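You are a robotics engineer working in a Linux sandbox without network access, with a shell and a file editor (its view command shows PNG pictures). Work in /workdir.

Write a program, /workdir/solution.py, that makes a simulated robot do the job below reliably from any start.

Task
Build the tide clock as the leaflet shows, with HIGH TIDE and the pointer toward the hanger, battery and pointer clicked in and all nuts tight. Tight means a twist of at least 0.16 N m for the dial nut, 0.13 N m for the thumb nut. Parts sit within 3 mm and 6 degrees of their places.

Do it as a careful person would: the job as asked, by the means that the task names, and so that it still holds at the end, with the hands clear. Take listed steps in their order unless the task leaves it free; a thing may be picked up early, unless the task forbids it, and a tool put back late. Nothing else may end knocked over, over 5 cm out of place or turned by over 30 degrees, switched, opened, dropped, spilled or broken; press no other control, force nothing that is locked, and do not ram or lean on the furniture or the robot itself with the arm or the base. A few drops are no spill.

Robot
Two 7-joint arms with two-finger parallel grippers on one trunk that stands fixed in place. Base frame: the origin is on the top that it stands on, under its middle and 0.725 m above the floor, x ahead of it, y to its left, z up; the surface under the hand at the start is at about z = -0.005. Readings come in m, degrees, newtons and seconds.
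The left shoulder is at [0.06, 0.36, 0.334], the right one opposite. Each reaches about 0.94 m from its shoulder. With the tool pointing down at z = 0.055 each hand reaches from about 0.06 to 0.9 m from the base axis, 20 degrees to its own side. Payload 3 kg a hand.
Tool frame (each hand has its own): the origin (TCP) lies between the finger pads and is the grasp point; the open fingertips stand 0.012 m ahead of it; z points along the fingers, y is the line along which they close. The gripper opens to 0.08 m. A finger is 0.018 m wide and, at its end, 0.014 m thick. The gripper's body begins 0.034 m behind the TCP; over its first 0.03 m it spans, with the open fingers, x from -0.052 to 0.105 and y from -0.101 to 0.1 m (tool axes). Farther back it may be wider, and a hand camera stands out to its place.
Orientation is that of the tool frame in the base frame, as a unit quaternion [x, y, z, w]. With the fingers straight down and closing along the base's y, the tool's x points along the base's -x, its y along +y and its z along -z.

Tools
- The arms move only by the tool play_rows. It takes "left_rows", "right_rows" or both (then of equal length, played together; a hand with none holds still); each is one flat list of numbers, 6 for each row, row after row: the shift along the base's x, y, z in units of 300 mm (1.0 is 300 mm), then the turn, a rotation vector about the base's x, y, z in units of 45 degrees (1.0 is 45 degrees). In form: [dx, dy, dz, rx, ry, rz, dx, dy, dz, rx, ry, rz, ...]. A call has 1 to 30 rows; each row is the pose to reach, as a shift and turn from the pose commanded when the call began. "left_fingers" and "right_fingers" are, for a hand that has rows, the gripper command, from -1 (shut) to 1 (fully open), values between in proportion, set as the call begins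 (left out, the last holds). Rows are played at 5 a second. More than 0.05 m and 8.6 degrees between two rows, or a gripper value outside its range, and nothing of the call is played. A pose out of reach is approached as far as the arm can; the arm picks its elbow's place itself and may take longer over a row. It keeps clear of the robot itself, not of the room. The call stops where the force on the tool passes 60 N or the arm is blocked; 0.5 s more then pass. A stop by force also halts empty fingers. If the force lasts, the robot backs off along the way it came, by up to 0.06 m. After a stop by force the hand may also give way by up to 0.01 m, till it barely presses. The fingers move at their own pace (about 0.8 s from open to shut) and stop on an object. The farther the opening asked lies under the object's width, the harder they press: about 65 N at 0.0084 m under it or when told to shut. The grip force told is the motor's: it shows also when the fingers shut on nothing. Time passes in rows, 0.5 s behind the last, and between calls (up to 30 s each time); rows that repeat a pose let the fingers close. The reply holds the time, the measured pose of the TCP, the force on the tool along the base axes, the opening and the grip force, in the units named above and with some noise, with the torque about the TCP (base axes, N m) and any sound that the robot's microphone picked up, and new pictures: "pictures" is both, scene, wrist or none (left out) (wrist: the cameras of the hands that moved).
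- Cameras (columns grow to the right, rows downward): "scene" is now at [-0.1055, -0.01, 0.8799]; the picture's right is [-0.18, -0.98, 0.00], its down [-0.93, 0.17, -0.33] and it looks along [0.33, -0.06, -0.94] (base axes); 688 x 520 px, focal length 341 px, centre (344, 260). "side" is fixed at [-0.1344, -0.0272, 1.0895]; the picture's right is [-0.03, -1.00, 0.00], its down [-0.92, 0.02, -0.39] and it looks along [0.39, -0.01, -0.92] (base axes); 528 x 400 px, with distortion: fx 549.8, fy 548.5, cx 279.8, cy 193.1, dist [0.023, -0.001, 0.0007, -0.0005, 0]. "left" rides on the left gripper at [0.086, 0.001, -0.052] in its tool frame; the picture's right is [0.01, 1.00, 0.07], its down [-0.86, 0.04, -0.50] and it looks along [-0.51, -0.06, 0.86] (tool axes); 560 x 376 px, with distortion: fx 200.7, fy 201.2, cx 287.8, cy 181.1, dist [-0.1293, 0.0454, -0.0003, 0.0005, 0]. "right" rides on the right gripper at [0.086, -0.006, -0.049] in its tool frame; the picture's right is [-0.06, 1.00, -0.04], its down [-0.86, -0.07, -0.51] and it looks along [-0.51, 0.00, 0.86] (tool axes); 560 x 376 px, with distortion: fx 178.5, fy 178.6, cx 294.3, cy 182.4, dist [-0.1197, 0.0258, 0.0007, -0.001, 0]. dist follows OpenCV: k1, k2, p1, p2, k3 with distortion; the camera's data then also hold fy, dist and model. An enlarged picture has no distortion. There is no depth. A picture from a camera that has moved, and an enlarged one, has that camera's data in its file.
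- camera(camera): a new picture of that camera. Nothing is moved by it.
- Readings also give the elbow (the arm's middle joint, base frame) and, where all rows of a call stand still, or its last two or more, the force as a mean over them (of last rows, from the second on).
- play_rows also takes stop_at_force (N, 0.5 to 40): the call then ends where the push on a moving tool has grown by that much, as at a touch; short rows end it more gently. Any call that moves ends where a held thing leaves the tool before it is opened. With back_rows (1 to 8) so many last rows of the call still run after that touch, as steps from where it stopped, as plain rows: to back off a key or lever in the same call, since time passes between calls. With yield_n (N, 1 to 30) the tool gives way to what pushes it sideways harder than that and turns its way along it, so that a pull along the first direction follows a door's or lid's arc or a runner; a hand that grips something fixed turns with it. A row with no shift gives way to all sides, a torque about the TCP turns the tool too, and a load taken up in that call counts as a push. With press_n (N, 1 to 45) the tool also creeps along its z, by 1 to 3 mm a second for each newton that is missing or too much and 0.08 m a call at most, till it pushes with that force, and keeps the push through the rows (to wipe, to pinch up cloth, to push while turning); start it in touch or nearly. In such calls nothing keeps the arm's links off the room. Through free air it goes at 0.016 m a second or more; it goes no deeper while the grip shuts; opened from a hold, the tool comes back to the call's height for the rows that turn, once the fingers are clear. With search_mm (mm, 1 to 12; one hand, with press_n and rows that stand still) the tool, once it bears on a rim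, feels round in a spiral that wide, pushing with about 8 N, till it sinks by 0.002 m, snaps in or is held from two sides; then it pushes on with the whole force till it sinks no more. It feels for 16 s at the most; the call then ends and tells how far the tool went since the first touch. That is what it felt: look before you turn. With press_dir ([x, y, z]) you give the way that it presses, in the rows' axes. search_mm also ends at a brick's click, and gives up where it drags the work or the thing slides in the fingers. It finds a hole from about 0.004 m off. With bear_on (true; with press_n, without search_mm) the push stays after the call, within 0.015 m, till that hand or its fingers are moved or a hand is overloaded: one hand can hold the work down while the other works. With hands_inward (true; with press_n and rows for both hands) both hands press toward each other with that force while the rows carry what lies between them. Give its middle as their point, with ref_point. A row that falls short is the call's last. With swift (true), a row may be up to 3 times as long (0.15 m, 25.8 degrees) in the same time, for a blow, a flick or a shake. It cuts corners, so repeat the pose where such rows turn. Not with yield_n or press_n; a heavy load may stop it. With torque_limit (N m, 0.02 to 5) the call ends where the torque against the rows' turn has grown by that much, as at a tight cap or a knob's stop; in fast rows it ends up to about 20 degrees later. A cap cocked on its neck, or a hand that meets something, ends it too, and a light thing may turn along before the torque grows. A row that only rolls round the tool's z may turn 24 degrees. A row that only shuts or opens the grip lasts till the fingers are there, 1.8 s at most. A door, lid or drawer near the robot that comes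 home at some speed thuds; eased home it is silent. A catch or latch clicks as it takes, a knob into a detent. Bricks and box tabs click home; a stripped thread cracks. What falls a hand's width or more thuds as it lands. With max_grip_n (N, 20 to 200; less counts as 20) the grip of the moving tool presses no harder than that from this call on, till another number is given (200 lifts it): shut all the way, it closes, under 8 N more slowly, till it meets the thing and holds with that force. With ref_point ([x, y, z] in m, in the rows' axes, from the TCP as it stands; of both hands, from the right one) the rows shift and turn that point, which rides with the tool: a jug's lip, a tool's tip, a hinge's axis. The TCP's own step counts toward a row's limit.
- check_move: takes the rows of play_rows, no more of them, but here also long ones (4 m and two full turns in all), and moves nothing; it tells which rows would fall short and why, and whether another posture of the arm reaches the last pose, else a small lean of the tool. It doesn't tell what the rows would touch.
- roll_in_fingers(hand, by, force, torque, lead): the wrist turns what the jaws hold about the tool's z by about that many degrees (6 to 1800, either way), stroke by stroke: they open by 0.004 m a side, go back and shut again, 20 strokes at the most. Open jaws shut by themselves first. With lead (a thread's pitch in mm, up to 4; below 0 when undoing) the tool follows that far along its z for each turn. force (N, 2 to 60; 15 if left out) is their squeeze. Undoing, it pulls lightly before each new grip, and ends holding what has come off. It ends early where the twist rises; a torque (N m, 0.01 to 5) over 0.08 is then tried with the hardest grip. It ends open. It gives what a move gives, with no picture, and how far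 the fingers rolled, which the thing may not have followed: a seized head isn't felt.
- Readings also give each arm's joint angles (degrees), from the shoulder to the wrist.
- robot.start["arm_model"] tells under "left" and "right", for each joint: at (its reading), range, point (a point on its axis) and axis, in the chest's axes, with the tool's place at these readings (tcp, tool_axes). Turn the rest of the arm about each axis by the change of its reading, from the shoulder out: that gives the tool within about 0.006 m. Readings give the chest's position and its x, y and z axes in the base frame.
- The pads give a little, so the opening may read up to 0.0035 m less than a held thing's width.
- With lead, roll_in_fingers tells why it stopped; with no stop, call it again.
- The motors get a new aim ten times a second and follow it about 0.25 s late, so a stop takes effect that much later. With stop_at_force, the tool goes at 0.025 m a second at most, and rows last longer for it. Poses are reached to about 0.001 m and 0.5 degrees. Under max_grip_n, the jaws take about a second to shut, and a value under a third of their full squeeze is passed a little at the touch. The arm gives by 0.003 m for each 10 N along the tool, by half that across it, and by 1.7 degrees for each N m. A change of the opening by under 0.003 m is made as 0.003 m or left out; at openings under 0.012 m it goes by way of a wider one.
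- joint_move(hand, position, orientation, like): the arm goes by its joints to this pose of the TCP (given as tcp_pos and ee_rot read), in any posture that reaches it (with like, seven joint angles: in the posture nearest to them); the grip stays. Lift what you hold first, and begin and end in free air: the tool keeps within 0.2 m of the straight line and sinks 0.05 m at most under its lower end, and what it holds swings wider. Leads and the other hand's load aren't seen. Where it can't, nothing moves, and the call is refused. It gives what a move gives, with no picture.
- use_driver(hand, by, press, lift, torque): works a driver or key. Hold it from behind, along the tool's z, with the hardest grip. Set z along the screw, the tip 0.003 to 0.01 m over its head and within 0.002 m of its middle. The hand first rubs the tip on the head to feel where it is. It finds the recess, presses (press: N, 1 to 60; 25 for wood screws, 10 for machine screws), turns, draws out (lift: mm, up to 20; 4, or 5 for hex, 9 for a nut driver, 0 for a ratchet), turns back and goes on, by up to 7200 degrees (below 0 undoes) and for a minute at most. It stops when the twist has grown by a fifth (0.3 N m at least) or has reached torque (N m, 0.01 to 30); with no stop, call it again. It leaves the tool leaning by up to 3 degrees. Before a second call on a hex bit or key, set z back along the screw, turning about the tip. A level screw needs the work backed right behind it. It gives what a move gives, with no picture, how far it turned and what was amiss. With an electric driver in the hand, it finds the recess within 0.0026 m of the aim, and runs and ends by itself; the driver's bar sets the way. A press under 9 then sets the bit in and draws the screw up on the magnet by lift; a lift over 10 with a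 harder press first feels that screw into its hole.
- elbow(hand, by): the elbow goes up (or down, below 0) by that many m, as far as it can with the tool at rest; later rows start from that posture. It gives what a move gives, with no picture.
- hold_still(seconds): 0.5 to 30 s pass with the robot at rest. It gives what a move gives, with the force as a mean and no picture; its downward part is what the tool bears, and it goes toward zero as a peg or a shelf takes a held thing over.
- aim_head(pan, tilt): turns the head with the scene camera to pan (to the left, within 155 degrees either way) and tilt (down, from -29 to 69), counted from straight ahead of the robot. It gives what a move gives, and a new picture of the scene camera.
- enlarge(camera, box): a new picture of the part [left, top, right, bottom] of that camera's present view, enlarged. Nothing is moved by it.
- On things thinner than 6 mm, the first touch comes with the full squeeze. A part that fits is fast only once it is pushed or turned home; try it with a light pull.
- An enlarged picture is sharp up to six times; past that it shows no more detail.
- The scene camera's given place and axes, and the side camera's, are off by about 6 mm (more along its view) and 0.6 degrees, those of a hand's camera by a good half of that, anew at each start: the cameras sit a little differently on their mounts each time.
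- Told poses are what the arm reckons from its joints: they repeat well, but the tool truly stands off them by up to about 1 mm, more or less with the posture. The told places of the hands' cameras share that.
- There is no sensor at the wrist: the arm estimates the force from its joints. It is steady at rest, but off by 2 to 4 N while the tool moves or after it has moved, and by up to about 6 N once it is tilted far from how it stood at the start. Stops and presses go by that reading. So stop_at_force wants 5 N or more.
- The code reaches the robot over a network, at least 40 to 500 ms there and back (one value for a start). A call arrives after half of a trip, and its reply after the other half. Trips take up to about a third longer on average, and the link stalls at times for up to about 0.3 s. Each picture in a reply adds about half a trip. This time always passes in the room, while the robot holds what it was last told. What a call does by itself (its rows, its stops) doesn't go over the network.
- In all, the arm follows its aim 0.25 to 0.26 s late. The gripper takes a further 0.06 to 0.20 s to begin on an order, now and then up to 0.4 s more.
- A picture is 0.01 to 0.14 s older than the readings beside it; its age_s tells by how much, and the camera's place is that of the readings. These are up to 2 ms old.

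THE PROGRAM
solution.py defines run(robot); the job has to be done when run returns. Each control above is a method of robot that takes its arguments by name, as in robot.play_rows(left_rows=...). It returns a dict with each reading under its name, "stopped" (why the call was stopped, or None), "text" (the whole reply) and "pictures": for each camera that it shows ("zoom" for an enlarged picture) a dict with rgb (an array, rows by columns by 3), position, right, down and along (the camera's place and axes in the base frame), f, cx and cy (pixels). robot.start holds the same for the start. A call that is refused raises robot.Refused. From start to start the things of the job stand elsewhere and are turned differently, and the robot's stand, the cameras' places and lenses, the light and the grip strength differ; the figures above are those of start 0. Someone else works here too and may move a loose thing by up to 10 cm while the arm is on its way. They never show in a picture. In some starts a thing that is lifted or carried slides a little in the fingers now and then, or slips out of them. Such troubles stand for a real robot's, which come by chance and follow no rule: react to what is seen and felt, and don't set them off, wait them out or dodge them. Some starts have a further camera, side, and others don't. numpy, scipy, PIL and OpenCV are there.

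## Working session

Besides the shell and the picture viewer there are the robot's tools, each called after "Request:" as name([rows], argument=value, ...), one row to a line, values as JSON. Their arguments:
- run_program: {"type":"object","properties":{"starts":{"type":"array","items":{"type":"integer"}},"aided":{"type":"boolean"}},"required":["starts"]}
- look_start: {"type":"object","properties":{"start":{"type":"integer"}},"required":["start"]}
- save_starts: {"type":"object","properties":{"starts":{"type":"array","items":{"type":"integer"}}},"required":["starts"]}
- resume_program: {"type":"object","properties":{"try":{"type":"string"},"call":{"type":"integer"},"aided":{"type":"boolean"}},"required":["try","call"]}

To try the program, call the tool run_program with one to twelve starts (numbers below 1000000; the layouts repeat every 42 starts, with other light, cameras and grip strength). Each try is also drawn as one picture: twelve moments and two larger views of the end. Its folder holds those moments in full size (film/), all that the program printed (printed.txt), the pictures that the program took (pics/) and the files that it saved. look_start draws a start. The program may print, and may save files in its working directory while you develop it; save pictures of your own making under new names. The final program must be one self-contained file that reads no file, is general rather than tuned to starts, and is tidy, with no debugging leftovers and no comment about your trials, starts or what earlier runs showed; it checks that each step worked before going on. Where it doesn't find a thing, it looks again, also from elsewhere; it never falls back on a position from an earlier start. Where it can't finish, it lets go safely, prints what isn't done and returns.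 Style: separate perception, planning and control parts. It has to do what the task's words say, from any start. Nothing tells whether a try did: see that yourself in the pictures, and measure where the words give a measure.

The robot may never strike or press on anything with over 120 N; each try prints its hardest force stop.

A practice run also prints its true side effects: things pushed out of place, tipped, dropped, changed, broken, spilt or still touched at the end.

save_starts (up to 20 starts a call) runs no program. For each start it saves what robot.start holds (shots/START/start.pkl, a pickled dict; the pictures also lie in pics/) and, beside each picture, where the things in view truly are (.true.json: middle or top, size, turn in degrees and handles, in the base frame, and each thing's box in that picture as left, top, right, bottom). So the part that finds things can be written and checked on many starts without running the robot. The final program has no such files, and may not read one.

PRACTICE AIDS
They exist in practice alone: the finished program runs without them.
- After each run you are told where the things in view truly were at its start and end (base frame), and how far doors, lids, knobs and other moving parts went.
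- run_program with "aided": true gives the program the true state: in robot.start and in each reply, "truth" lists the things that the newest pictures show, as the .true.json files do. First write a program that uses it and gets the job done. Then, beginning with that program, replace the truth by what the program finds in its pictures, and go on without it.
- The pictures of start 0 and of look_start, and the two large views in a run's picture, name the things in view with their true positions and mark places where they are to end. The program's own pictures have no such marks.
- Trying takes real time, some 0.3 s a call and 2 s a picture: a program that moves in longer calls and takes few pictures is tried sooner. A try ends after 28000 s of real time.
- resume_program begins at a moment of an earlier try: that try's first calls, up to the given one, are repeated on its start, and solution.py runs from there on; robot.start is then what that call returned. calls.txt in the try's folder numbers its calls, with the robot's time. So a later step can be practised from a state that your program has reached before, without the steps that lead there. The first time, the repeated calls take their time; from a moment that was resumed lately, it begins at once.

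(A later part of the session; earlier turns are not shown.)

View /tmp/m1.png

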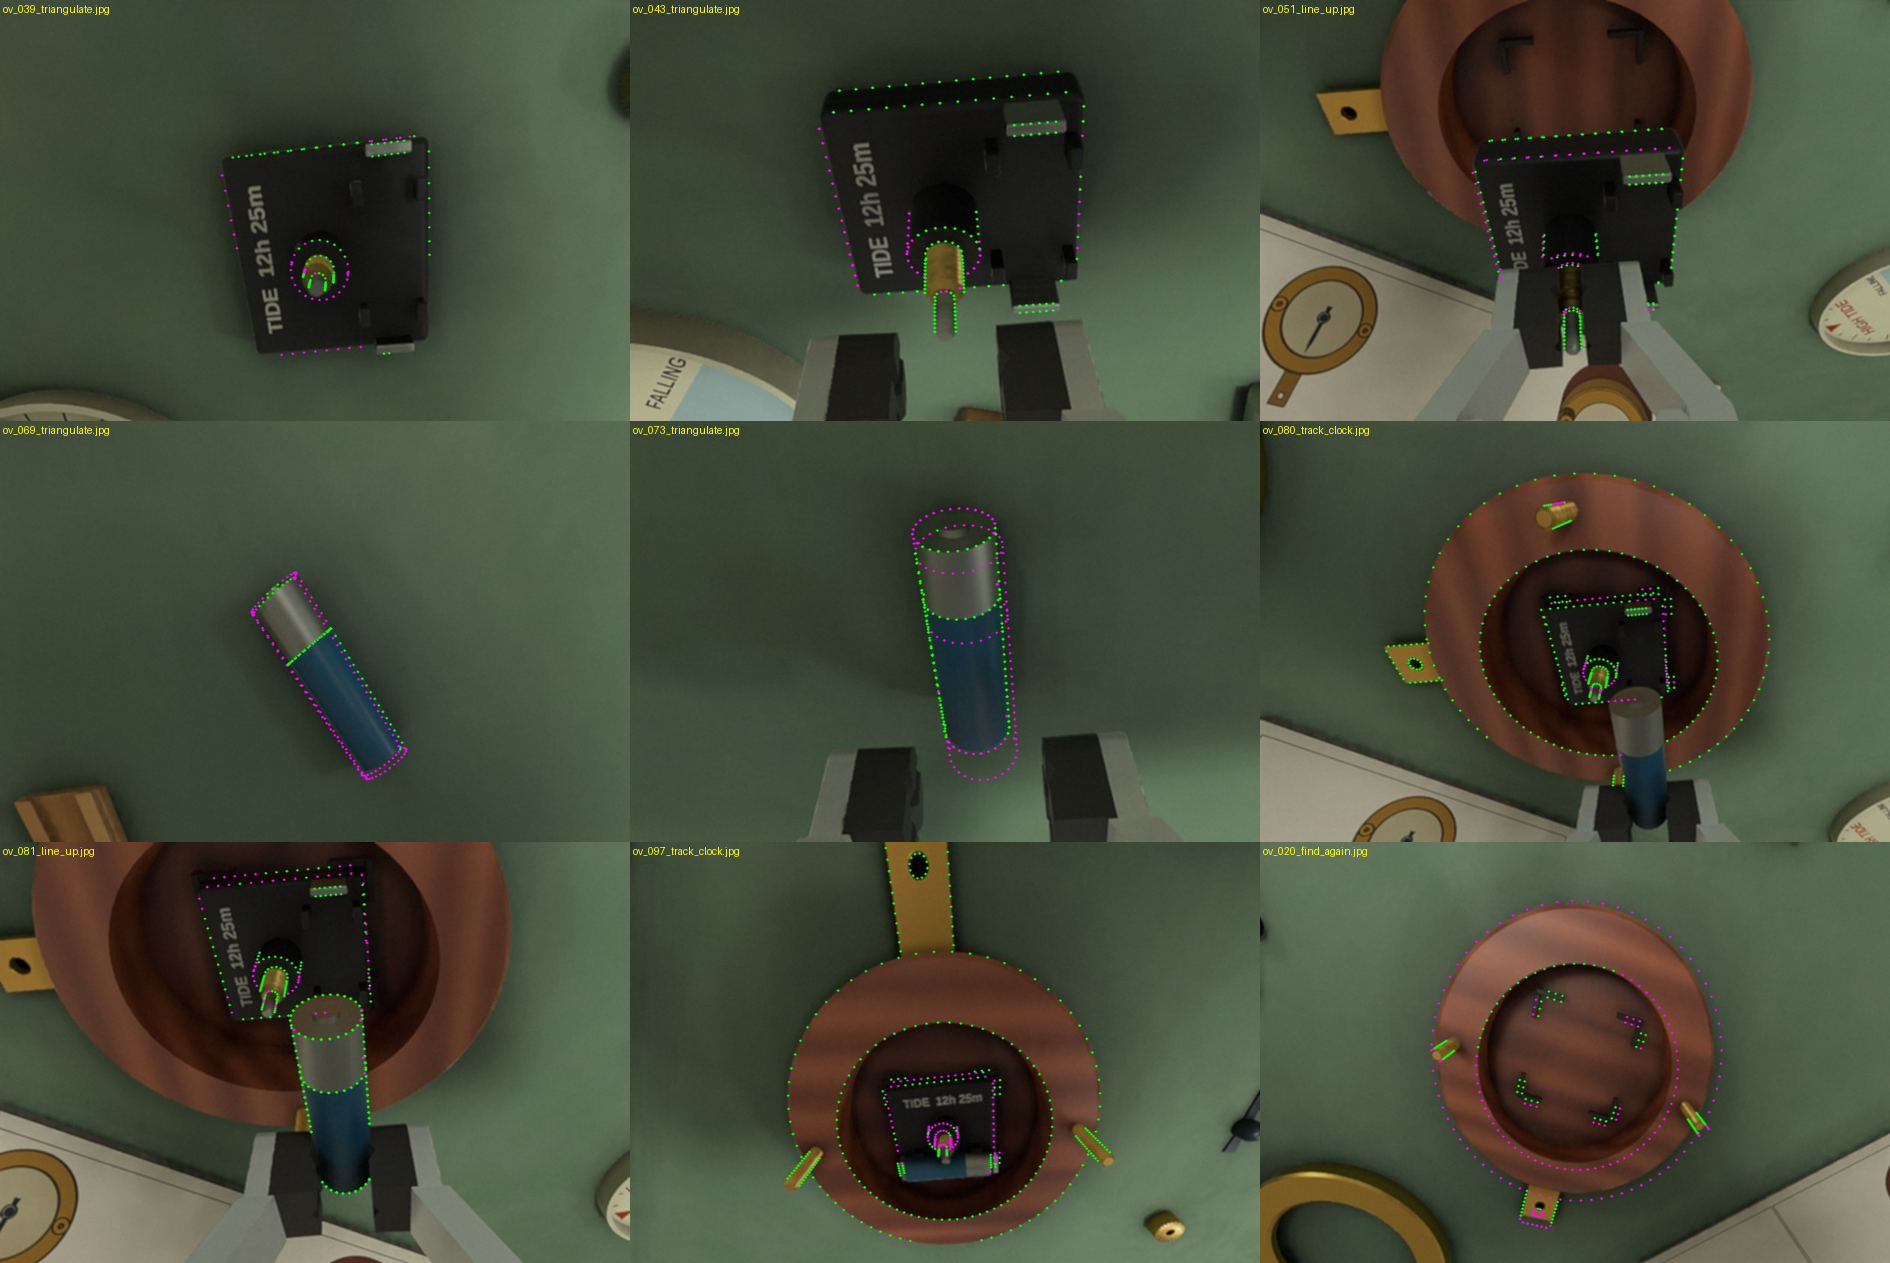

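```bash
cd /workdir && ls && wc -l src/*.py && cat src/a_head.py src/b_shape.py
```

```text
build.py
dev
lg
mont.py
pics
runs
shots
solution.py
src
start0
tools_list.py
  108 src/a_head.py
  144 src/b_shape.py
  236 src/c_models.py
  184 src/d_fit.py
  189 src/e_spot.py
  218 src/g_room.py
  167 src/h_plan.py
  209 src/k_arm.py
  260 src/m_look.py
  268 src/p_job.py
 1983 total
"""Builds the tide clock: movement, battery, dial, dial nut, pointer, ring and two thumb nuts.

The file has five parts: geometry, part models, perception, planning, and control with the job.
Lengths are in metres, except in the part models, which are drawn in millimetres at nominal size.
"""
import itertools
import math
from dataclasses import dataclass, field, replace
from functools import cached_property, lru_cache

import cv2
import numpy as np
from scipy.spatial.transform import Rotation

MM = 0.001
HANDS = ("left", "right")
UP = np.array([0.0, 0.0, 1.0])


# ======================================================================================
# Geometry
# ======================================================================================

def vec(*values):
    return np.array(values, float)


def unit(v):
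    return v / np.maximum(np.linalg.norm(v, axis=-1, keepdims=True), 1e-12)


def wrap(angle, period=360.0):
    return (angle + period / 2) % period - period / 2


def turn(rotvec):
    """Rotation matrix of a rotation vector in degrees."""
    return cv2.Rodrigues(np.radians(np.asarray(rotvec, float)))[0]


def turn_between(start, end):
    """Rotation vector in degrees, in base axes, that takes one orientation to another."""
    return Rotation.from_matrix(end @ start.T).as_rotvec(degrees=True)


def heading(angle):
    return vec(math.cos(math.radians(angle)), math.sin(math.radians(angle)), 0)


def bearing(v):
    return math.degrees(math.atan2(v[1], v[0]))


def flat_distance(a, b):
    return math.hypot(a[0] - b[0], a[1] - b[1])


def pointing_down(yaw, pitch=0.0):
    """Tool orientation with its x axis at a heading, then pitched about the closing line."""
    return turn((0, 0, yaw)) @ np.diag([1.0, -1.0, -1.0]) @ turn((0, pitch, 0))


@dataclass
class Pose:
    p: np.ndarray
    R: np.ndarray = field(default_factory=lambda: np.eye(3))

    @staticmethod
    def upright(p, yaw=0.0):
        return Pose(np.array(p, float), turn((0, 0, yaw)))

    @property
    def yaw(self):
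        return bearing(self.R[:, 0])

    @property
    def tilt(self):
        return math.degrees(math.acos(np.clip(self.R[2, 2], -1, 1)))

    def __matmul__(self, other):
        return Pose(self.p + self.R @ other.p, self.R @ other.R)

    def inverse(self):
        return Pose(-self.R.T @ self.p, self.R.T)

    def apply(self, points):
        return np.asarray(points, float) @ self.R.T + self.p

    def local(self, points):
        return (np.asarray(points, float) - self.p) @ self.R

    def shifted(self, offset):
        return Pose(self.p + offset, self.R)

    def raised(self, height):
        return self.shifted(UP * height)

    def at_height(self, z):
        return self.raised(z - self.p[2])

    def nudged(self, step):
        """Shifted by step[:3] and turned about its own origin by step[3:6], in base axes."""
        return Pose(self.p + step[:3], turn(step[3:6]) @ self.R)

    def toward(self, other, share):
        return self.nudged(share * np.r_[other.p - self.p, turn_between(self.R, other.R)])


# ======================================================================================
# Part models
# ======================================================================================

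def around(radius, z, count=12):
    a = (np.arange(count) + 0.5) * 2 * np.pi / count
    return np.c_[radius * np.cos(a), radius * np.sin(a), np.full(count, z)]


def lattice(xs, ys, zs):
    return np.stack(np.meshgrid(xs, ys, zs, indexing="ij"), axis=-1).reshape(-1, 3).astype(float)


class Shape:
    """The drawing of a thing: samples of its edges and round outlines, of its colours, and its solids."""

    def __init__(self):
        self.points = np.zeros((0, 3))
        self.tangents = np.zeros((0, 3))
        self.offsets = np.zeros(0)
        self.tags = np.zeros(0, str)
        self.tubes = []
        self.boxes = []
        self.paints = []

    def _add(self, points, tangents, offset, tag):
        self.points = np.vstack([self.points, points])
        self.tangents = np.vstack([self.tangents, np.broadcast_to(tangents, points.shape)])
        self.offsets = np.r_[self.offsets, np.broadcast_to(offset, len(points))]
        self.tags = np.r_[self.tags, np.broadcast_to(tag, len(points))]
        return self

    def circle(self, radius, z, count, at=(0, 0), tag=""):
        return self._add(around(radius, z, count) + (*at, 0), np.cross(UP, around(1, 0, count)), 0.0, tag)

    def hoop(self, radius, centre, count):
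        """A circle about the x axis."""
        spokes = np.roll(around(1, 0, count), 1, axis=1)
        return self._add(radius * spokes + centre, np.cross((1, 0, 0), spokes), 0.0, "")

    def line(self, a, b, count, offset=0.0, tag=""):
        a, b = vec(*a), vec(*b)
        return self._add(a + np.outer((np.arange(count) + 0.5) / count, b - a), unit(b - a), offset, tag)

    def rod(self, a, b, radius, count, tag=""):
        """Both flanks of a cylinder, which lie wherever the line of sight grazes it."""
        return self.line(a, b, count, radius, tag).line(a, b, count, -radius, tag)

    def ball(self, radius, z, count):
        """The outline of a ball on the z axis."""
        return self._add(np.tile(UP * z, (count, 1)), around(1, 0, count), radius, "")

    def tube(self, inner, outer, low, high, at=(0, 0)):
        self.tubes.append((at[0], at[1], inner, outer, low, high))
        return self

    def box(self, corner, opposite):
        self.boxes.append((np.minimum(corner, opposite), np.maximum(corner, opposite)))
        return self

    def paint(self, colour, *points):
        """Notes where a colour shows. The first two paints of a shape must hold however it is turned."""
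        self.paints.append((colour, np.vstack(points)))
        return self

    def join(self, other, offset=(0, 0, 0), yaw=0.0):
        """Takes in the edges and solids of another shape, which may be turned by a few degrees."""
        pose, (x, y, z) = Pose.upright(offset, yaw), offset
        self.tubes += [(a + x, b + y, inner, outer, low + z, high + z) for a, b, inner, outer, low, high in other.tubes]
        self.boxes += [(low + offset, high + offset) for low, high in other.boxes]
        return self._add(pose.apply(other.points), other.tangents @ pose.R.T, other.offsets, other.tags)

    def outline(self, eye):
        return self.points + unit(np.cross(self.tangents, eye - self.points)) * self.offsets[:, None]

    @cached_property
    def radius(self):
        return max([math.hypot(a, b) + outer for a, b, _, outer, _, _ in self.tubes]
                   + [math.hypot(*np.maximum(-low, high)[:2]) for low, high in self.boxes])

    @cached_property
    def height(self):
        return max([tube[5] for tube in self.tubes] + [high[2] for _, high in self.boxes])

    @cached_property
    def chunks(self):
        """The solids as the corners of convex pieces."""
        pieces = [lattice(*zip(low, high)) for low, high in self.boxes]
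        for a, b, inner, outer, low, high in self.tubes:
            rims = np.array([around(r, z, 24) + (a, b, 0) for r in (inner, outer) for z in (low, high)])
            pieces += [rims[:, [k - 1, k]] for k in range(24)] if inner else [rims]
        return [piece.reshape(-1, 3) for piece in pieces]

    def distance(self, points, horizon):
        """A lower bound of each point's distance from the solids, below 0 inside; rough beyond the horizon."""
        result = np.maximum(np.hypot(points[..., 0], points[..., 1]) - self.radius, points[..., 2] - self.height)
        near = result < horizon
        if near.any():
            x, y, z = points[near].T
            gaps = []
            for a, b, inner, outer, low, high in self.tubes:
                r = np.hypot(x - a, y - b)
                gaps.append(np.max([r - outer, inner - r if inner else r - outer, low - z, z - high], axis=0))
            for low, high in self.boxes:
                gaps.append(np.max([low[0] - x, x - high[0], low[1] - y, y - high[1], low[2] - z, z - high[2]], axis=0))
            result[near] = np.min(gaps, axis=0)
        return result


@dataclass(eq=False)
class Body:
    """A shape at a place in the room; size is its scale against the nominal drawing."""
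    shape: Shape
    pose: Pose
    size: float = 1.0

    def to_room(self, points):
        return self.pose.apply(np.asarray(points, float) * (self.size * MM))

    def to_drawing(self, points):
        return self.pose.local(points) / (self.size * MM)

    def distance(self, points, horizon=0.04):
        return self.shape.distance(self.to_drawing(points), horizon / MM) * (self.size * MM)

    @property
    def edges(self):
        return self.to_room(self.shape.points)

    @property
    def radius(self):
        return self.shape.radius * self.size * MM

    @property
    def top(self):
        return self.pose.p[2] + self.shape.height * self.size * MM

    def at(self, pose):
        return Body(self.shape, pose, self.size)

    def nudged(self, step):
        return Body(self.shape, self.pose.nudged(step), self.size + step[6])
```

```bash
cd /workdir && cat src/c_models.py src/d_fit.py
```

```text
SIDES = (-1, 1)
STUD_X = 69.0


def draw_case():
    shape = Shape().tube(55.8, 78, 0, 33).tube(55.8, 80, 0, 31).tube(0, 80, 0, 6).box((-12, 78, 0), (12, 122, 6.5))
    shape.circle(80, 31, 72).circle(55.8, 33, 72)
    shape.circle(3.6, 6.7, 12, (0, 110), "hanger").line((-11, 122, 6.7), (11, 122, 6.7), 6, tag="hanger")
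    for a in SIDES:
        stud = (a * STUD_X, 0)
        shape.rod((*stud, 36), (*stud, 63), 2.9, 12, "stud").tube(0, 2.6, 33, 66, stud)
        shape.line((a * 12, 82, 6.7), (a * 12, 121, 6.7), 12, tag="hanger")
        for b, edge in itertools.product(SIDES, (29.5, 32.5)):
            shape.line((a * 17, b * edge - 4, 10.7), (a * 28.5, b * edge - 4, 10.7), 3)
            shape.line((a * edge, b * 17 - 4, 10.7), (a * edge, b * 28.5 - 4, 10.7), 3)
    return (shape.paint("warm", around(60, 33), around(76, 33)).paint("table", around(100, 15, 16))
            .paint("not table", around(35, 33)).paint("brass", lattice((-8, 8), (98, 107, 117), 6.7)))


def draw_movement():
    shape = Shape().box((-28.7, -32.7, 0), (28.7, 24.7, 10))
    shape.tube(0, 7.8, 0, 26).rod((0, 0, 11), (0, 0, 26), 8, 6).circle(8, 26, 24)
    shape.tube(0, 3.7, 0, 38).rod((0, 0, 27), (0, 0, 37), 4, 10, "shaft").circle(4, 26, 16, tag="shaft")
    shape.tube(0, 1.8, 0, 48).rod((0, 0, 39), (0, 0, 46.5), 2, 8, "shaft").circle(2, 38, 12, tag="shaft")
    for a in SIDES:
        for z in (0.5, 10):
            shape.line((a * 29, -31, z), (a * 29, 23, z), 14).line((-27, a * 29 - 4, z), (27, a * 29 - 4, z), 14)
        shape.box((a * 25.7, -27, 10), (a * 28.3, -15, 20))
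        for x in (25.7, 28.3):
            shape.line((a * x, -26, 20), (a * x, -16, 20), 6)
        for b in SIDES:
            shape.box((a * 14, b * 7.4 - 21, 10), (a * 20, b * 10.3 - 21, 18))
    return (shape.paint("dark", around(21, 10)).paint("table", around(50, 5, 16))
            .paint("dark", lattice((-23, 23), (-29, 21), 10))
            .paint("not dark", lattice((-35, 35), (-8, 12), 5), lattice((-16, 16), (-40, 31), 5))
            .paint("brass", lattice(0, 0, (28, 31, 34))).paint("bright", lattice((-27, 27), (-24, -21, -18), 19.5)))


def draw_battery():
    shape = Shape().rod((-24, 0, 7), (24, 0, 7), 7, 24)
    for x in (-25, 11, 25):
        shape.hoop(7, (x, 0, 7), 28)
    for wide, high in ((6.3, 2.5), (4.8, 4.8), (2.5, 6.3)):
        shape.box((-24.8, -wide, 7 - high), (24.8, wide, 7 + high))
    return (shape.paint("blue", around(3.5, 7, 6)).paint("table", around(34, 7))
            .paint("blue", lattice((-21, -14, -7, 6), (-4, 4), 7)).paint("not blue", lattice((-32, 19), (-3, 3), 7))
            .paint("not table", lattice((17, 20), (-3, 0, 3), 7)))


def draw_dial():
    shape = Shape().tube(60, 63, 0, 12).tube(4.2, 63, 0, 3)
    shape.circle(63, 12, 72).circle(60, 12, 72).circle(63, 0, 36).circle(4.2, 3, 16)
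    for a in SIDES:
        shape.line((a * 7, 0, 3), (a * 46, 0, 3), 14, tag="horizon")
    half = lattice((-36, -24, 24, 36), (3, 16, 21), 3)
    return (shape.paint("pale", around(30, 6), around(55, 9)).paint("table", around(74, 6, 16))
            .paint("cream", half).paint("sky", half * (1, -1, 1)))


def draw_nut(radius, face, height, hole, colour):
    shape = Shape().tube(hole, radius - 0.5, 0, height - 0.5).rod((0, 0, 1), (0, 0, height - 1.5), radius, 8)
    shape.circle(face, height, 36).circle(hole, height, 24).circle(radius, 0.3, 24)
    return shape.paint(colour, around((hole + face) / 2, height)).paint("table", around(radius + 7, height / 2, 16))


def draw_pointer():
    shape = Shape().tube(0, 6.2, 0, 8).tube(0, 5, 0, 10.5).tube(0, 2, 0, 12.7)
    shape.box((-2.7, -17.7, 0.2), (2.7, 36, 1.5)).box((-0.3, 36, 0.2), (0.3, 50, 1.5))
    shape.rod((0, 0, 1), (0, 0, 6), 6.5, 8).circle(6.5, 0.2, 24).ball(6.5, 6.9, 32)
    for z in (0.1, 1.7):
        shape.line((-3, -18, z), (3, -18, z), 4)
        for a in SIDES:
            shape.line((a * 3, 8, z), (a * 3, 35.7, z), 10).line((a * 3, 35.7, z), (0, 52, z), 6)
            shape.line((a * 2.7, -7, z), (a * 4, -18, z), 4)
    return (shape.paint("dark", around(3.5, 5, 6)).paint("not dark", around(14, 5, 16))
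            .paint("dark", lattice(0, (-14, 14, 22, 30, 38), 1))
            .paint("not dark", lattice((-7, 7), (20, 30, 40), 1), lattice(0, (-26, -34), 1)))


def draw_ring():
    shape = Shape().tube(57.8, 78.1, 12, 19).tube(55.7, 79.3, 12, 16).tube(64, 79.3, 0, 16)
    shape.circle(79.3, 16, 72).circle(78.1, 19, 36).circle(55.7, 16.8, 72).circle(57.8, 19, 36).circle(79.3, 0, 36)
    for a in SIDES:
        shape.circle(3.1, 19, 16, (a * STUD_X, 0), "hole")
    return (shape.paint("brass", around(59, 18), around(76, 18)).paint("table", around(92, 10, 16))
            .paint("table", around(44, 15)).paint("not brass", lattice((-STUD_X, STUD_X), (-1, 1), 19)))


def draw_rest():
    """The little cradle in which the battery or the pointer may lie, along x."""
    shape = Shape().box((-15, -13, 0), (15, 13, 6))
    for a in SIDES:
        shape.box((-15, a * 7.5, 6), (15, a * 11.5, 11))
        shape.line((a * 15, -12, 6), (a * 15, 12, 6), 10).line((a * 15, -12, 0.3), (a * 15, 12, 0.3), 10)
        for y, z in ((13, 0.3), (13, 6), (11.5, 11), (7.5, 11)):
            shape.line((-14, a * y, z), (14, a * y, z), 10)
    return (shape.paint("warm", around(10, 8)).paint("table", around(27, 4, 16))
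            .paint("warm", lattice((-12, 0, 12), (-10, 10), 9)).paint("table", lattice((-10, 0, 10), (-20, 20), 4)))


def draw_leaflet():
    """A board that leans back along +y."""
    shape = Shape()
    corners = [(-210, -96, 2), (210, -96, 2), (210, 92, 265), (-210, 92, 265)]
    for a, b in zip(corners, corners[1:] + corners[:1]):
        shape.line(a, b, 40)
    for share in np.arange(1, 21) / 20:
        shape.box((-209, 188 * share - 94, 0), (209, 97, 263 * share))
    xs = np.linspace(-195, 195, 9)
    return (shape.paint("not table", lattice(xs, -88, 12), lattice((-195, 195), -70, 38))
            .paint("table", lattice(xs, -110, 0)).paint("table", lattice((-226, 226), (-85, -70), 20)))


def draw_trunk():
    """The robot's camera post and the feet of its arms."""
    shape = Shape().tube(0, 50, -15, 45).box((-40, -24, 85), (68, 24, 120)).tube(0, 28, 0, 400, (-15, 0))
    for a in SIDES:
        shape.box((-110, a * 250, -15), (140, a * 470, 0)).box((-90, a * 270, 0), (90, a * 450, 50))
        shape.tube(0, 72, 0, 140, (60, a * 360)).tube(0, 58, 0, 380, (60, a * 360))
    return shape


def draw_walls(depth, width):
    """The walls behind and beside a table, about the table's middle."""
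    shape = Shape().box((depth / 2, -2000, -100), (2000, 2000, 2000))
    for a in SIDES:
        shape.box((-2000, a * (width / 2 + 140), -100), (2000, a * 2000, 2000))
    return shape


@lru_cache(maxsize=None)
def draw_fingers(opening):
    """The fingers in the tool frame, at an opening in whole millimetres."""
    shape, half = Shape(), opening / 2
    for a in SIDES:
        shape.box((-9, a * half, -9), (9, a * (half + 14), 12))
        shape.box((-10, a * (half + 6), -21), (10, a * (half + 22), -9))
        shape.box((-10.5, a * (half + 12), -34), (10.5, a * (half + 31), -21))
    return shape


def draw_palm():
    """The gripper's body with its camera, in the tool frame."""
    return (Shape().box((-22, -102, -100), (22, 102, -34)).box((-32, -102, -100), (32, 102, -60))
            .box((-53, -45, -110), (-22, 45, -50)).box((22, -24, -100), (110, 24, -42)))


@dataclass(frozen=True)
class Grip:
    """A way to hold a part, in its drawing: the spot between the fingertips, the width there, and the tool's turn."""
    spot: tuple
    width: float
    yaw: float
    cost: float = 0.0
    pitch: float = 0.0


def grips_all_round(tips, width):
    return [Grip((0, 0, tips), width, yaw) for yaw in range(0, 360, 15)]


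def grips_on_wall(radius, tips, width):
    """Grips across a round wall; those far from the studs are best."""
    return [Grip((*(radius * heading(angle))[:2], tips), width, angle + 90 * a, 0.6 * abs(heading(angle)[0]))
            for angle in range(0, 360, 15) for a in SIDES]


@dataclass(eq=False)
class Kind:
    """A kind of thing. It looks the same after a turn by symmetry (0 if it is round), and lies at one of the heights.

    The grips are fit for putting it into the clock, the spare grips only for moving it about the table.
    """
    name: str
    shape: Shape
    symmetry: float
    grips: list = field(default_factory=list)
    spare_grips: list = field(default_factory=list)
    heights: tuple = (0,)


@dataclass(eq=False)
class Thing:
    """One thing of a kind, where it was last seen, and how sure that sighting was."""
    kind: Kind
    body: Body
    score: float = 1.0


@dataclass(eq=False)
class Seat:
    """Where a part belongs, in the case's drawing.

    On its way down its foot may first meet something at the height entry, and it comes to rest at landing,
    from where it is pressed or screwed home. A part on the shaft follows the movement's play in the case.
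    """
    name: str
    kind: Kind
    place: tuple
    entry: float
    landing: float
    on_shaft: bool = False


REST_FLOOR, REST_TOP = 6.0, 11.0
CASE = Kind("case", draw_case(), 360)
RING = Kind("ring", draw_ring(), 180, grips_on_wall(67.5, 6, 23.6))
DIAL = Kind("dial", draw_dial(), 360, grips_on_wall(61.5, 5, 3))
MOVEMENT = Kind("movement", draw_movement(), 360, grips_all_round(28, 8))
BATTERY = Kind("battery", draw_battery(), 360, [Grip((18.8 * a, 0, 4), 14, yaw) for a in SIDES for yaw in (0, 180)],
               [Grip((0, 0, 3), 50 if yaw % 180 else 14, yaw) for yaw in range(0, 360, 90)], (0, REST_FLOOR))
POINTER = Kind("pointer", draw_pointer(), 360, [Grip((0, 0, 2.8), 12.5, yaw) for yaw in (90, 270)],
               grips_all_round(2.8, 12.5), (0, REST_FLOOR))
THUMB_NUT = Kind("thumb nut", draw_nut(10.3, 9.8, 13, 3.25, "brass"), 0, grips_all_round(6, 20))
DIAL_NUT = Kind("dial nut", draw_nut(9.2, 8.45, 8.5, 4.28, "steel"), 0, grips_all_round(2.5, 17.5))
REST = Kind("rest", draw_rest(), 180)
KINDS = (RING, DIAL, MOVEMENT, BATTERY, POINTER, THUMB_NUT, DIAL_NUT, REST)

SEATS = (
    Seat("movement", MOVEMENT, (0, 0, 6), 10.7, 6),
    Seat("battery", BATTERY, (0, -21, 16.5), 26, 22.5, on_shaft=True),
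    Seat("dial", DIAL, (0, 0, 32), 54, 32, on_shaft=True),
    Seat("dial nut", DIAL_NUT, (0, 0, 35), 54, 40.8, on_shaft=True),
    Seat("pointer", POINTER, (0, 0, 45.8), 54, 49, on_shaft=True),
    Seat("ring", RING, (0, 0, 33), 66, 33),
    Seat("first thumb nut", THUMB_NUT, (STUD_X, 0, 52), 66, 62.8),
    Seat("second thumb nut", THUMB_NUT, (-STUD_X, 0, 52), 66, 62.8),
)
RIM_HEIGHT = 33.0
LEAFLET = draw_leaflet()
TABLE_SIZE = (0.83, 1.25)
NOMINAL_LEVEL = -0.005
PALM = draw_palm()
TRUNK = Body(draw_trunk(), Pose(np.zeros(3)))


# ======================================================================================
# Perception: fitting a model's edges to pictures
# ======================================================================================

SIGHT_STEPS = np.geomspace(0.8 * MM, 90 * MM, 36)


def camera_pose(picture):
    axes = np.c_[picture["right"], picture["down"], picture["along"]]
    return Pose(vec(*picture["position"]), Rotation.from_matrix(axes).as_matrix())


class View:
    """An undistorted picture with its camera; error is the camera's offset from its told place."""

    def __init__(self, picture, error):
        self.rgb = np.ascontiguousarray(picture["rgb"])
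        self.told = camera_pose(picture)
        self.focal = float(picture["f"])
        self.centre = vec(picture["cx"], picture["cy"]) - 0.5
        self.smooth = cv2.GaussianBlur(self.rgb.astype(np.float32), (0, 0), 0.8)
        self.correct(error)

    def correct(self, error):
        self.pose = self.told @ Pose(error[:3], turn(error[3:]))

    def project(self, points):
        local = self.pose.local(points)
        return local[..., :2] / np.maximum(local[..., 2:], 1e-3) * self.focal + self.centre

    def pixels_per_metre(self, points):
        return self.focal / np.maximum(self.pose.local(points)[..., 2], 1e-3)

    def shows(self, pixels, border=2):
        rows, columns = self.rgb.shape[:2]
        return ((pixels[..., 0] >= border) & (pixels[..., 0] < columns - 1 - border)
                & (pixels[..., 1] >= border) & (pixels[..., 1] < rows - 1 - border))

    def sample(self, pixels):
        grid = pixels.reshape(len(pixels), -1, 2).astype(np.float32)
        colours = cv2.remap(self.smooth, grid, None, cv2.INTER_LINEAR, borderMode=cv2.BORDER_REPLICATE)
        return colours.reshape(pixels.shape[:-1] + (3,))

    def slide_to_height(self, point, z):
        """The point at height z that appears at the same pixel as the given one."""
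        ray = point - self.pose.p
        return self.pose.p + ray * (z - self.pose.p[2]) / ray[2]

    def sees(self, points, bodies):
        """Which points lie in the picture and behind none of the bodies."""
        way = points[:, None] + unit(self.pose.p - points)[:, None] * SIGHT_STEPS[:, None]
        free = self.shows(self.project(points))
        for body in bodies:
            free &= body.distance(way, 0).min(axis=1) >= 0
        return free


def contrast(before, after):
    """Step between two colours against their brightness; a change of hue counts more than a shadow."""
    step = after - before
    grey = step.mean(axis=-1)
    tint = step - grey[..., None]
    return np.sqrt(grey ** 2 + 2.0 * (tint ** 2).sum(axis=-1)), (before + after).mean(axis=-1) / 2 + 30.0


class Trace:
    """The visible edge samples of a body in one view."""

    def __init__(self, body, view, screens):
        self.view = view
        drawn = body.shape.outline(body.to_drawing(view.pose.p))
        room = body.to_room(drawn)
        self.index = np.flatnonzero(view.sees(room, [body, *screens]))
        self.drawn, room = drawn[self.index], room[self.index]
        self.pixels = view.project(room)
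        ahead = room + body.shape.tangents[self.index] @ body.pose.R.T * 1e-4
        self.along = unit(view.project(ahead) - self.pixels)
        self.across = self.along[:, ::-1] * (1, -1)
        self.density = view.pixels_per_metre(room)

    def shift(self, body):
        """How far each sample moves across its edge, in pixels, with the body at another place."""
        return ((self.view.project(body.to_room(self.drawn)) - self.pixels) * self.across).sum(axis=1)

    def support(self, pixels, width):
        """Mean evidence of edges for each set of sample places in pixels (sets by samples by 2)."""
        def strength(direction):
            step, level = contrast(self.view.sample(pixels - direction * width),
                                   self.view.sample(pixels + direction * width))
            return step / level
        evidence = np.maximum(strength(self.across) - strength(self.along), 0)
        return (evidence / (evidence + 0.12) * self.view.shows(pixels)).mean(axis=1)

    def nearest_edges(self, reach):
        """Offset in pixels from each sample to its likeliest edge within reach, and the trust in it."""
        spread = np.maximum(reach * self.density, 1.0)[:, None]
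        half = int(min(2.5 * spread.max(), 45)) + 3
        steps = np.arange(-half, half + 1)
        line = self.pixels[:, None] + self.across[:, None] * steps[:, None]
        profile = np.mean([self.view.sample(line + self.along[:, None] * k) for k in (-3, -1.5, 0, 1.5, 3)], axis=0)
        slope, level = contrast(profile[:, :-2], profile[:, 2:])
        left, middle, right = slope[:, :-2], slope[:, 1:-1], slope[:, 2:]
        peak = (middle >= left) & (middle > right) & self.view.shows(line[:, 2:-2])
        place = steps[2:-2] + 0.5 * (right - left) / np.maximum(2 * middle - left - right, 1e-6) * peak
        strength = (middle / level[:, 1:-1]) ** 2
        clear = peak * strength / (strength + 0.07 ** 2)
        trust = clear * np.exp(-0.5 * (place / spread) ** 2)
        best = (np.arange(len(trust)), (trust * strength ** 0.15).argmax(axis=1))
        return place[best], trust[best]


@dataclass
class Fit:
    body: Body
    camera_error: np.ndarray
    tags: np.ndarray
    trust: np.ndarray

    def score(self, tag=None):
        """Share of the visible edge samples (of one tag) that the pictures bear out."""
        trust = self.trust if tag is None else self.trust[self.tags == tag]
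        return float(trust.mean()) if len(trust) > 3 else 0.0


def search(body, view, span, turns=(0,), screens=(), cells=10):
    """The place within span in the level plane, and among some turns, where most edges are met."""
    ticks = np.linspace(-span, span, 2 * cells + 1)
    shifts = np.array([(x, y, 0) for x in ticks for y in ticks])
    best, found = -1.0, body
    for angle in turns:
        turned = body.nudged(vec(0, 0, 0, 0, 0, angle, 0))
        trace = Trace(turned, view, screens)
        if len(trace.index) < 8:
            continue
        width = max(1.5, 0.8 * span / cells * trace.density.mean())
        support = trace.support(view.project(turned.to_room(trace.drawn) + shifts[:, None]), width)
        if support.max() > best:
            best, found = support.max(), turned.nudged(np.r_[shifts[support.argmax()], 0, 0, 0, 0])
    return found


def freedom(xy=0.01, z=0.0, tilt=0.0, yaw=0.0, size=0.0):
    """How far a fit may take a body from the guess (standard deviations)."""
    return vec(xy, xy, z, tilt, tilt, yaw, size)


def fit(body, views, free, screens=(), reach=(1.5, 0.8, 0.4, 0.25), camera=None):
    """Moves a body until its edges lie on those of the views.

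    camera, as (error, freedom), lets the error shared by the views be solved along with it.
    """
    error, camera_free = camera or (np.zeros(6), np.zeros(6))
    sigma = np.r_[free, camera_free]
    active = np.flatnonzero(sigma)
    state = np.zeros(13)

    def placed(at):
        if camera:
            for view in views:
                view.correct(error + at[7:])
        return body.nudged(at)

    for radius in np.repeat(reach, 2) * MM:
        now = placed(state)
        traces = [t for t in (Trace(now, view, screens) for view in views) if len(t.index)]
        if not traces:
            return Fit(now, error, np.zeros(0, str), np.zeros(0))
        offset, trust = map(np.concatenate, zip(*(t.nearest_edges(radius) for t in traces)))
        noise = np.concatenate([np.maximum(radius * t.density, 1.0) for t in traces])
        slopes = []
        for k in active:
            probe = placed(state + np.eye(13)[k] * sigma[k] * 0.01)
            slopes.append(np.concatenate([t.shift(probe) for t in traces]) / 0.01)
        slopes = np.array(slopes).T
        step = np.zeros(len(active))
        for _ in range(4):
            weight = trust / (noise ** 2 + 4 * (offset - slopes @ step) ** 2)
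            step = np.linalg.solve(slopes.T @ (slopes * weight[:, None]) + np.eye(len(active)),
                                   slopes.T @ (weight * offset) - state[active] / sigma[active])
        state[active] += step * sigma[active]
    tags = np.concatenate([body.shape.tags[t.index] for t in traces])
    return Fit(placed(state), error + state[7:], tags, trust)
```

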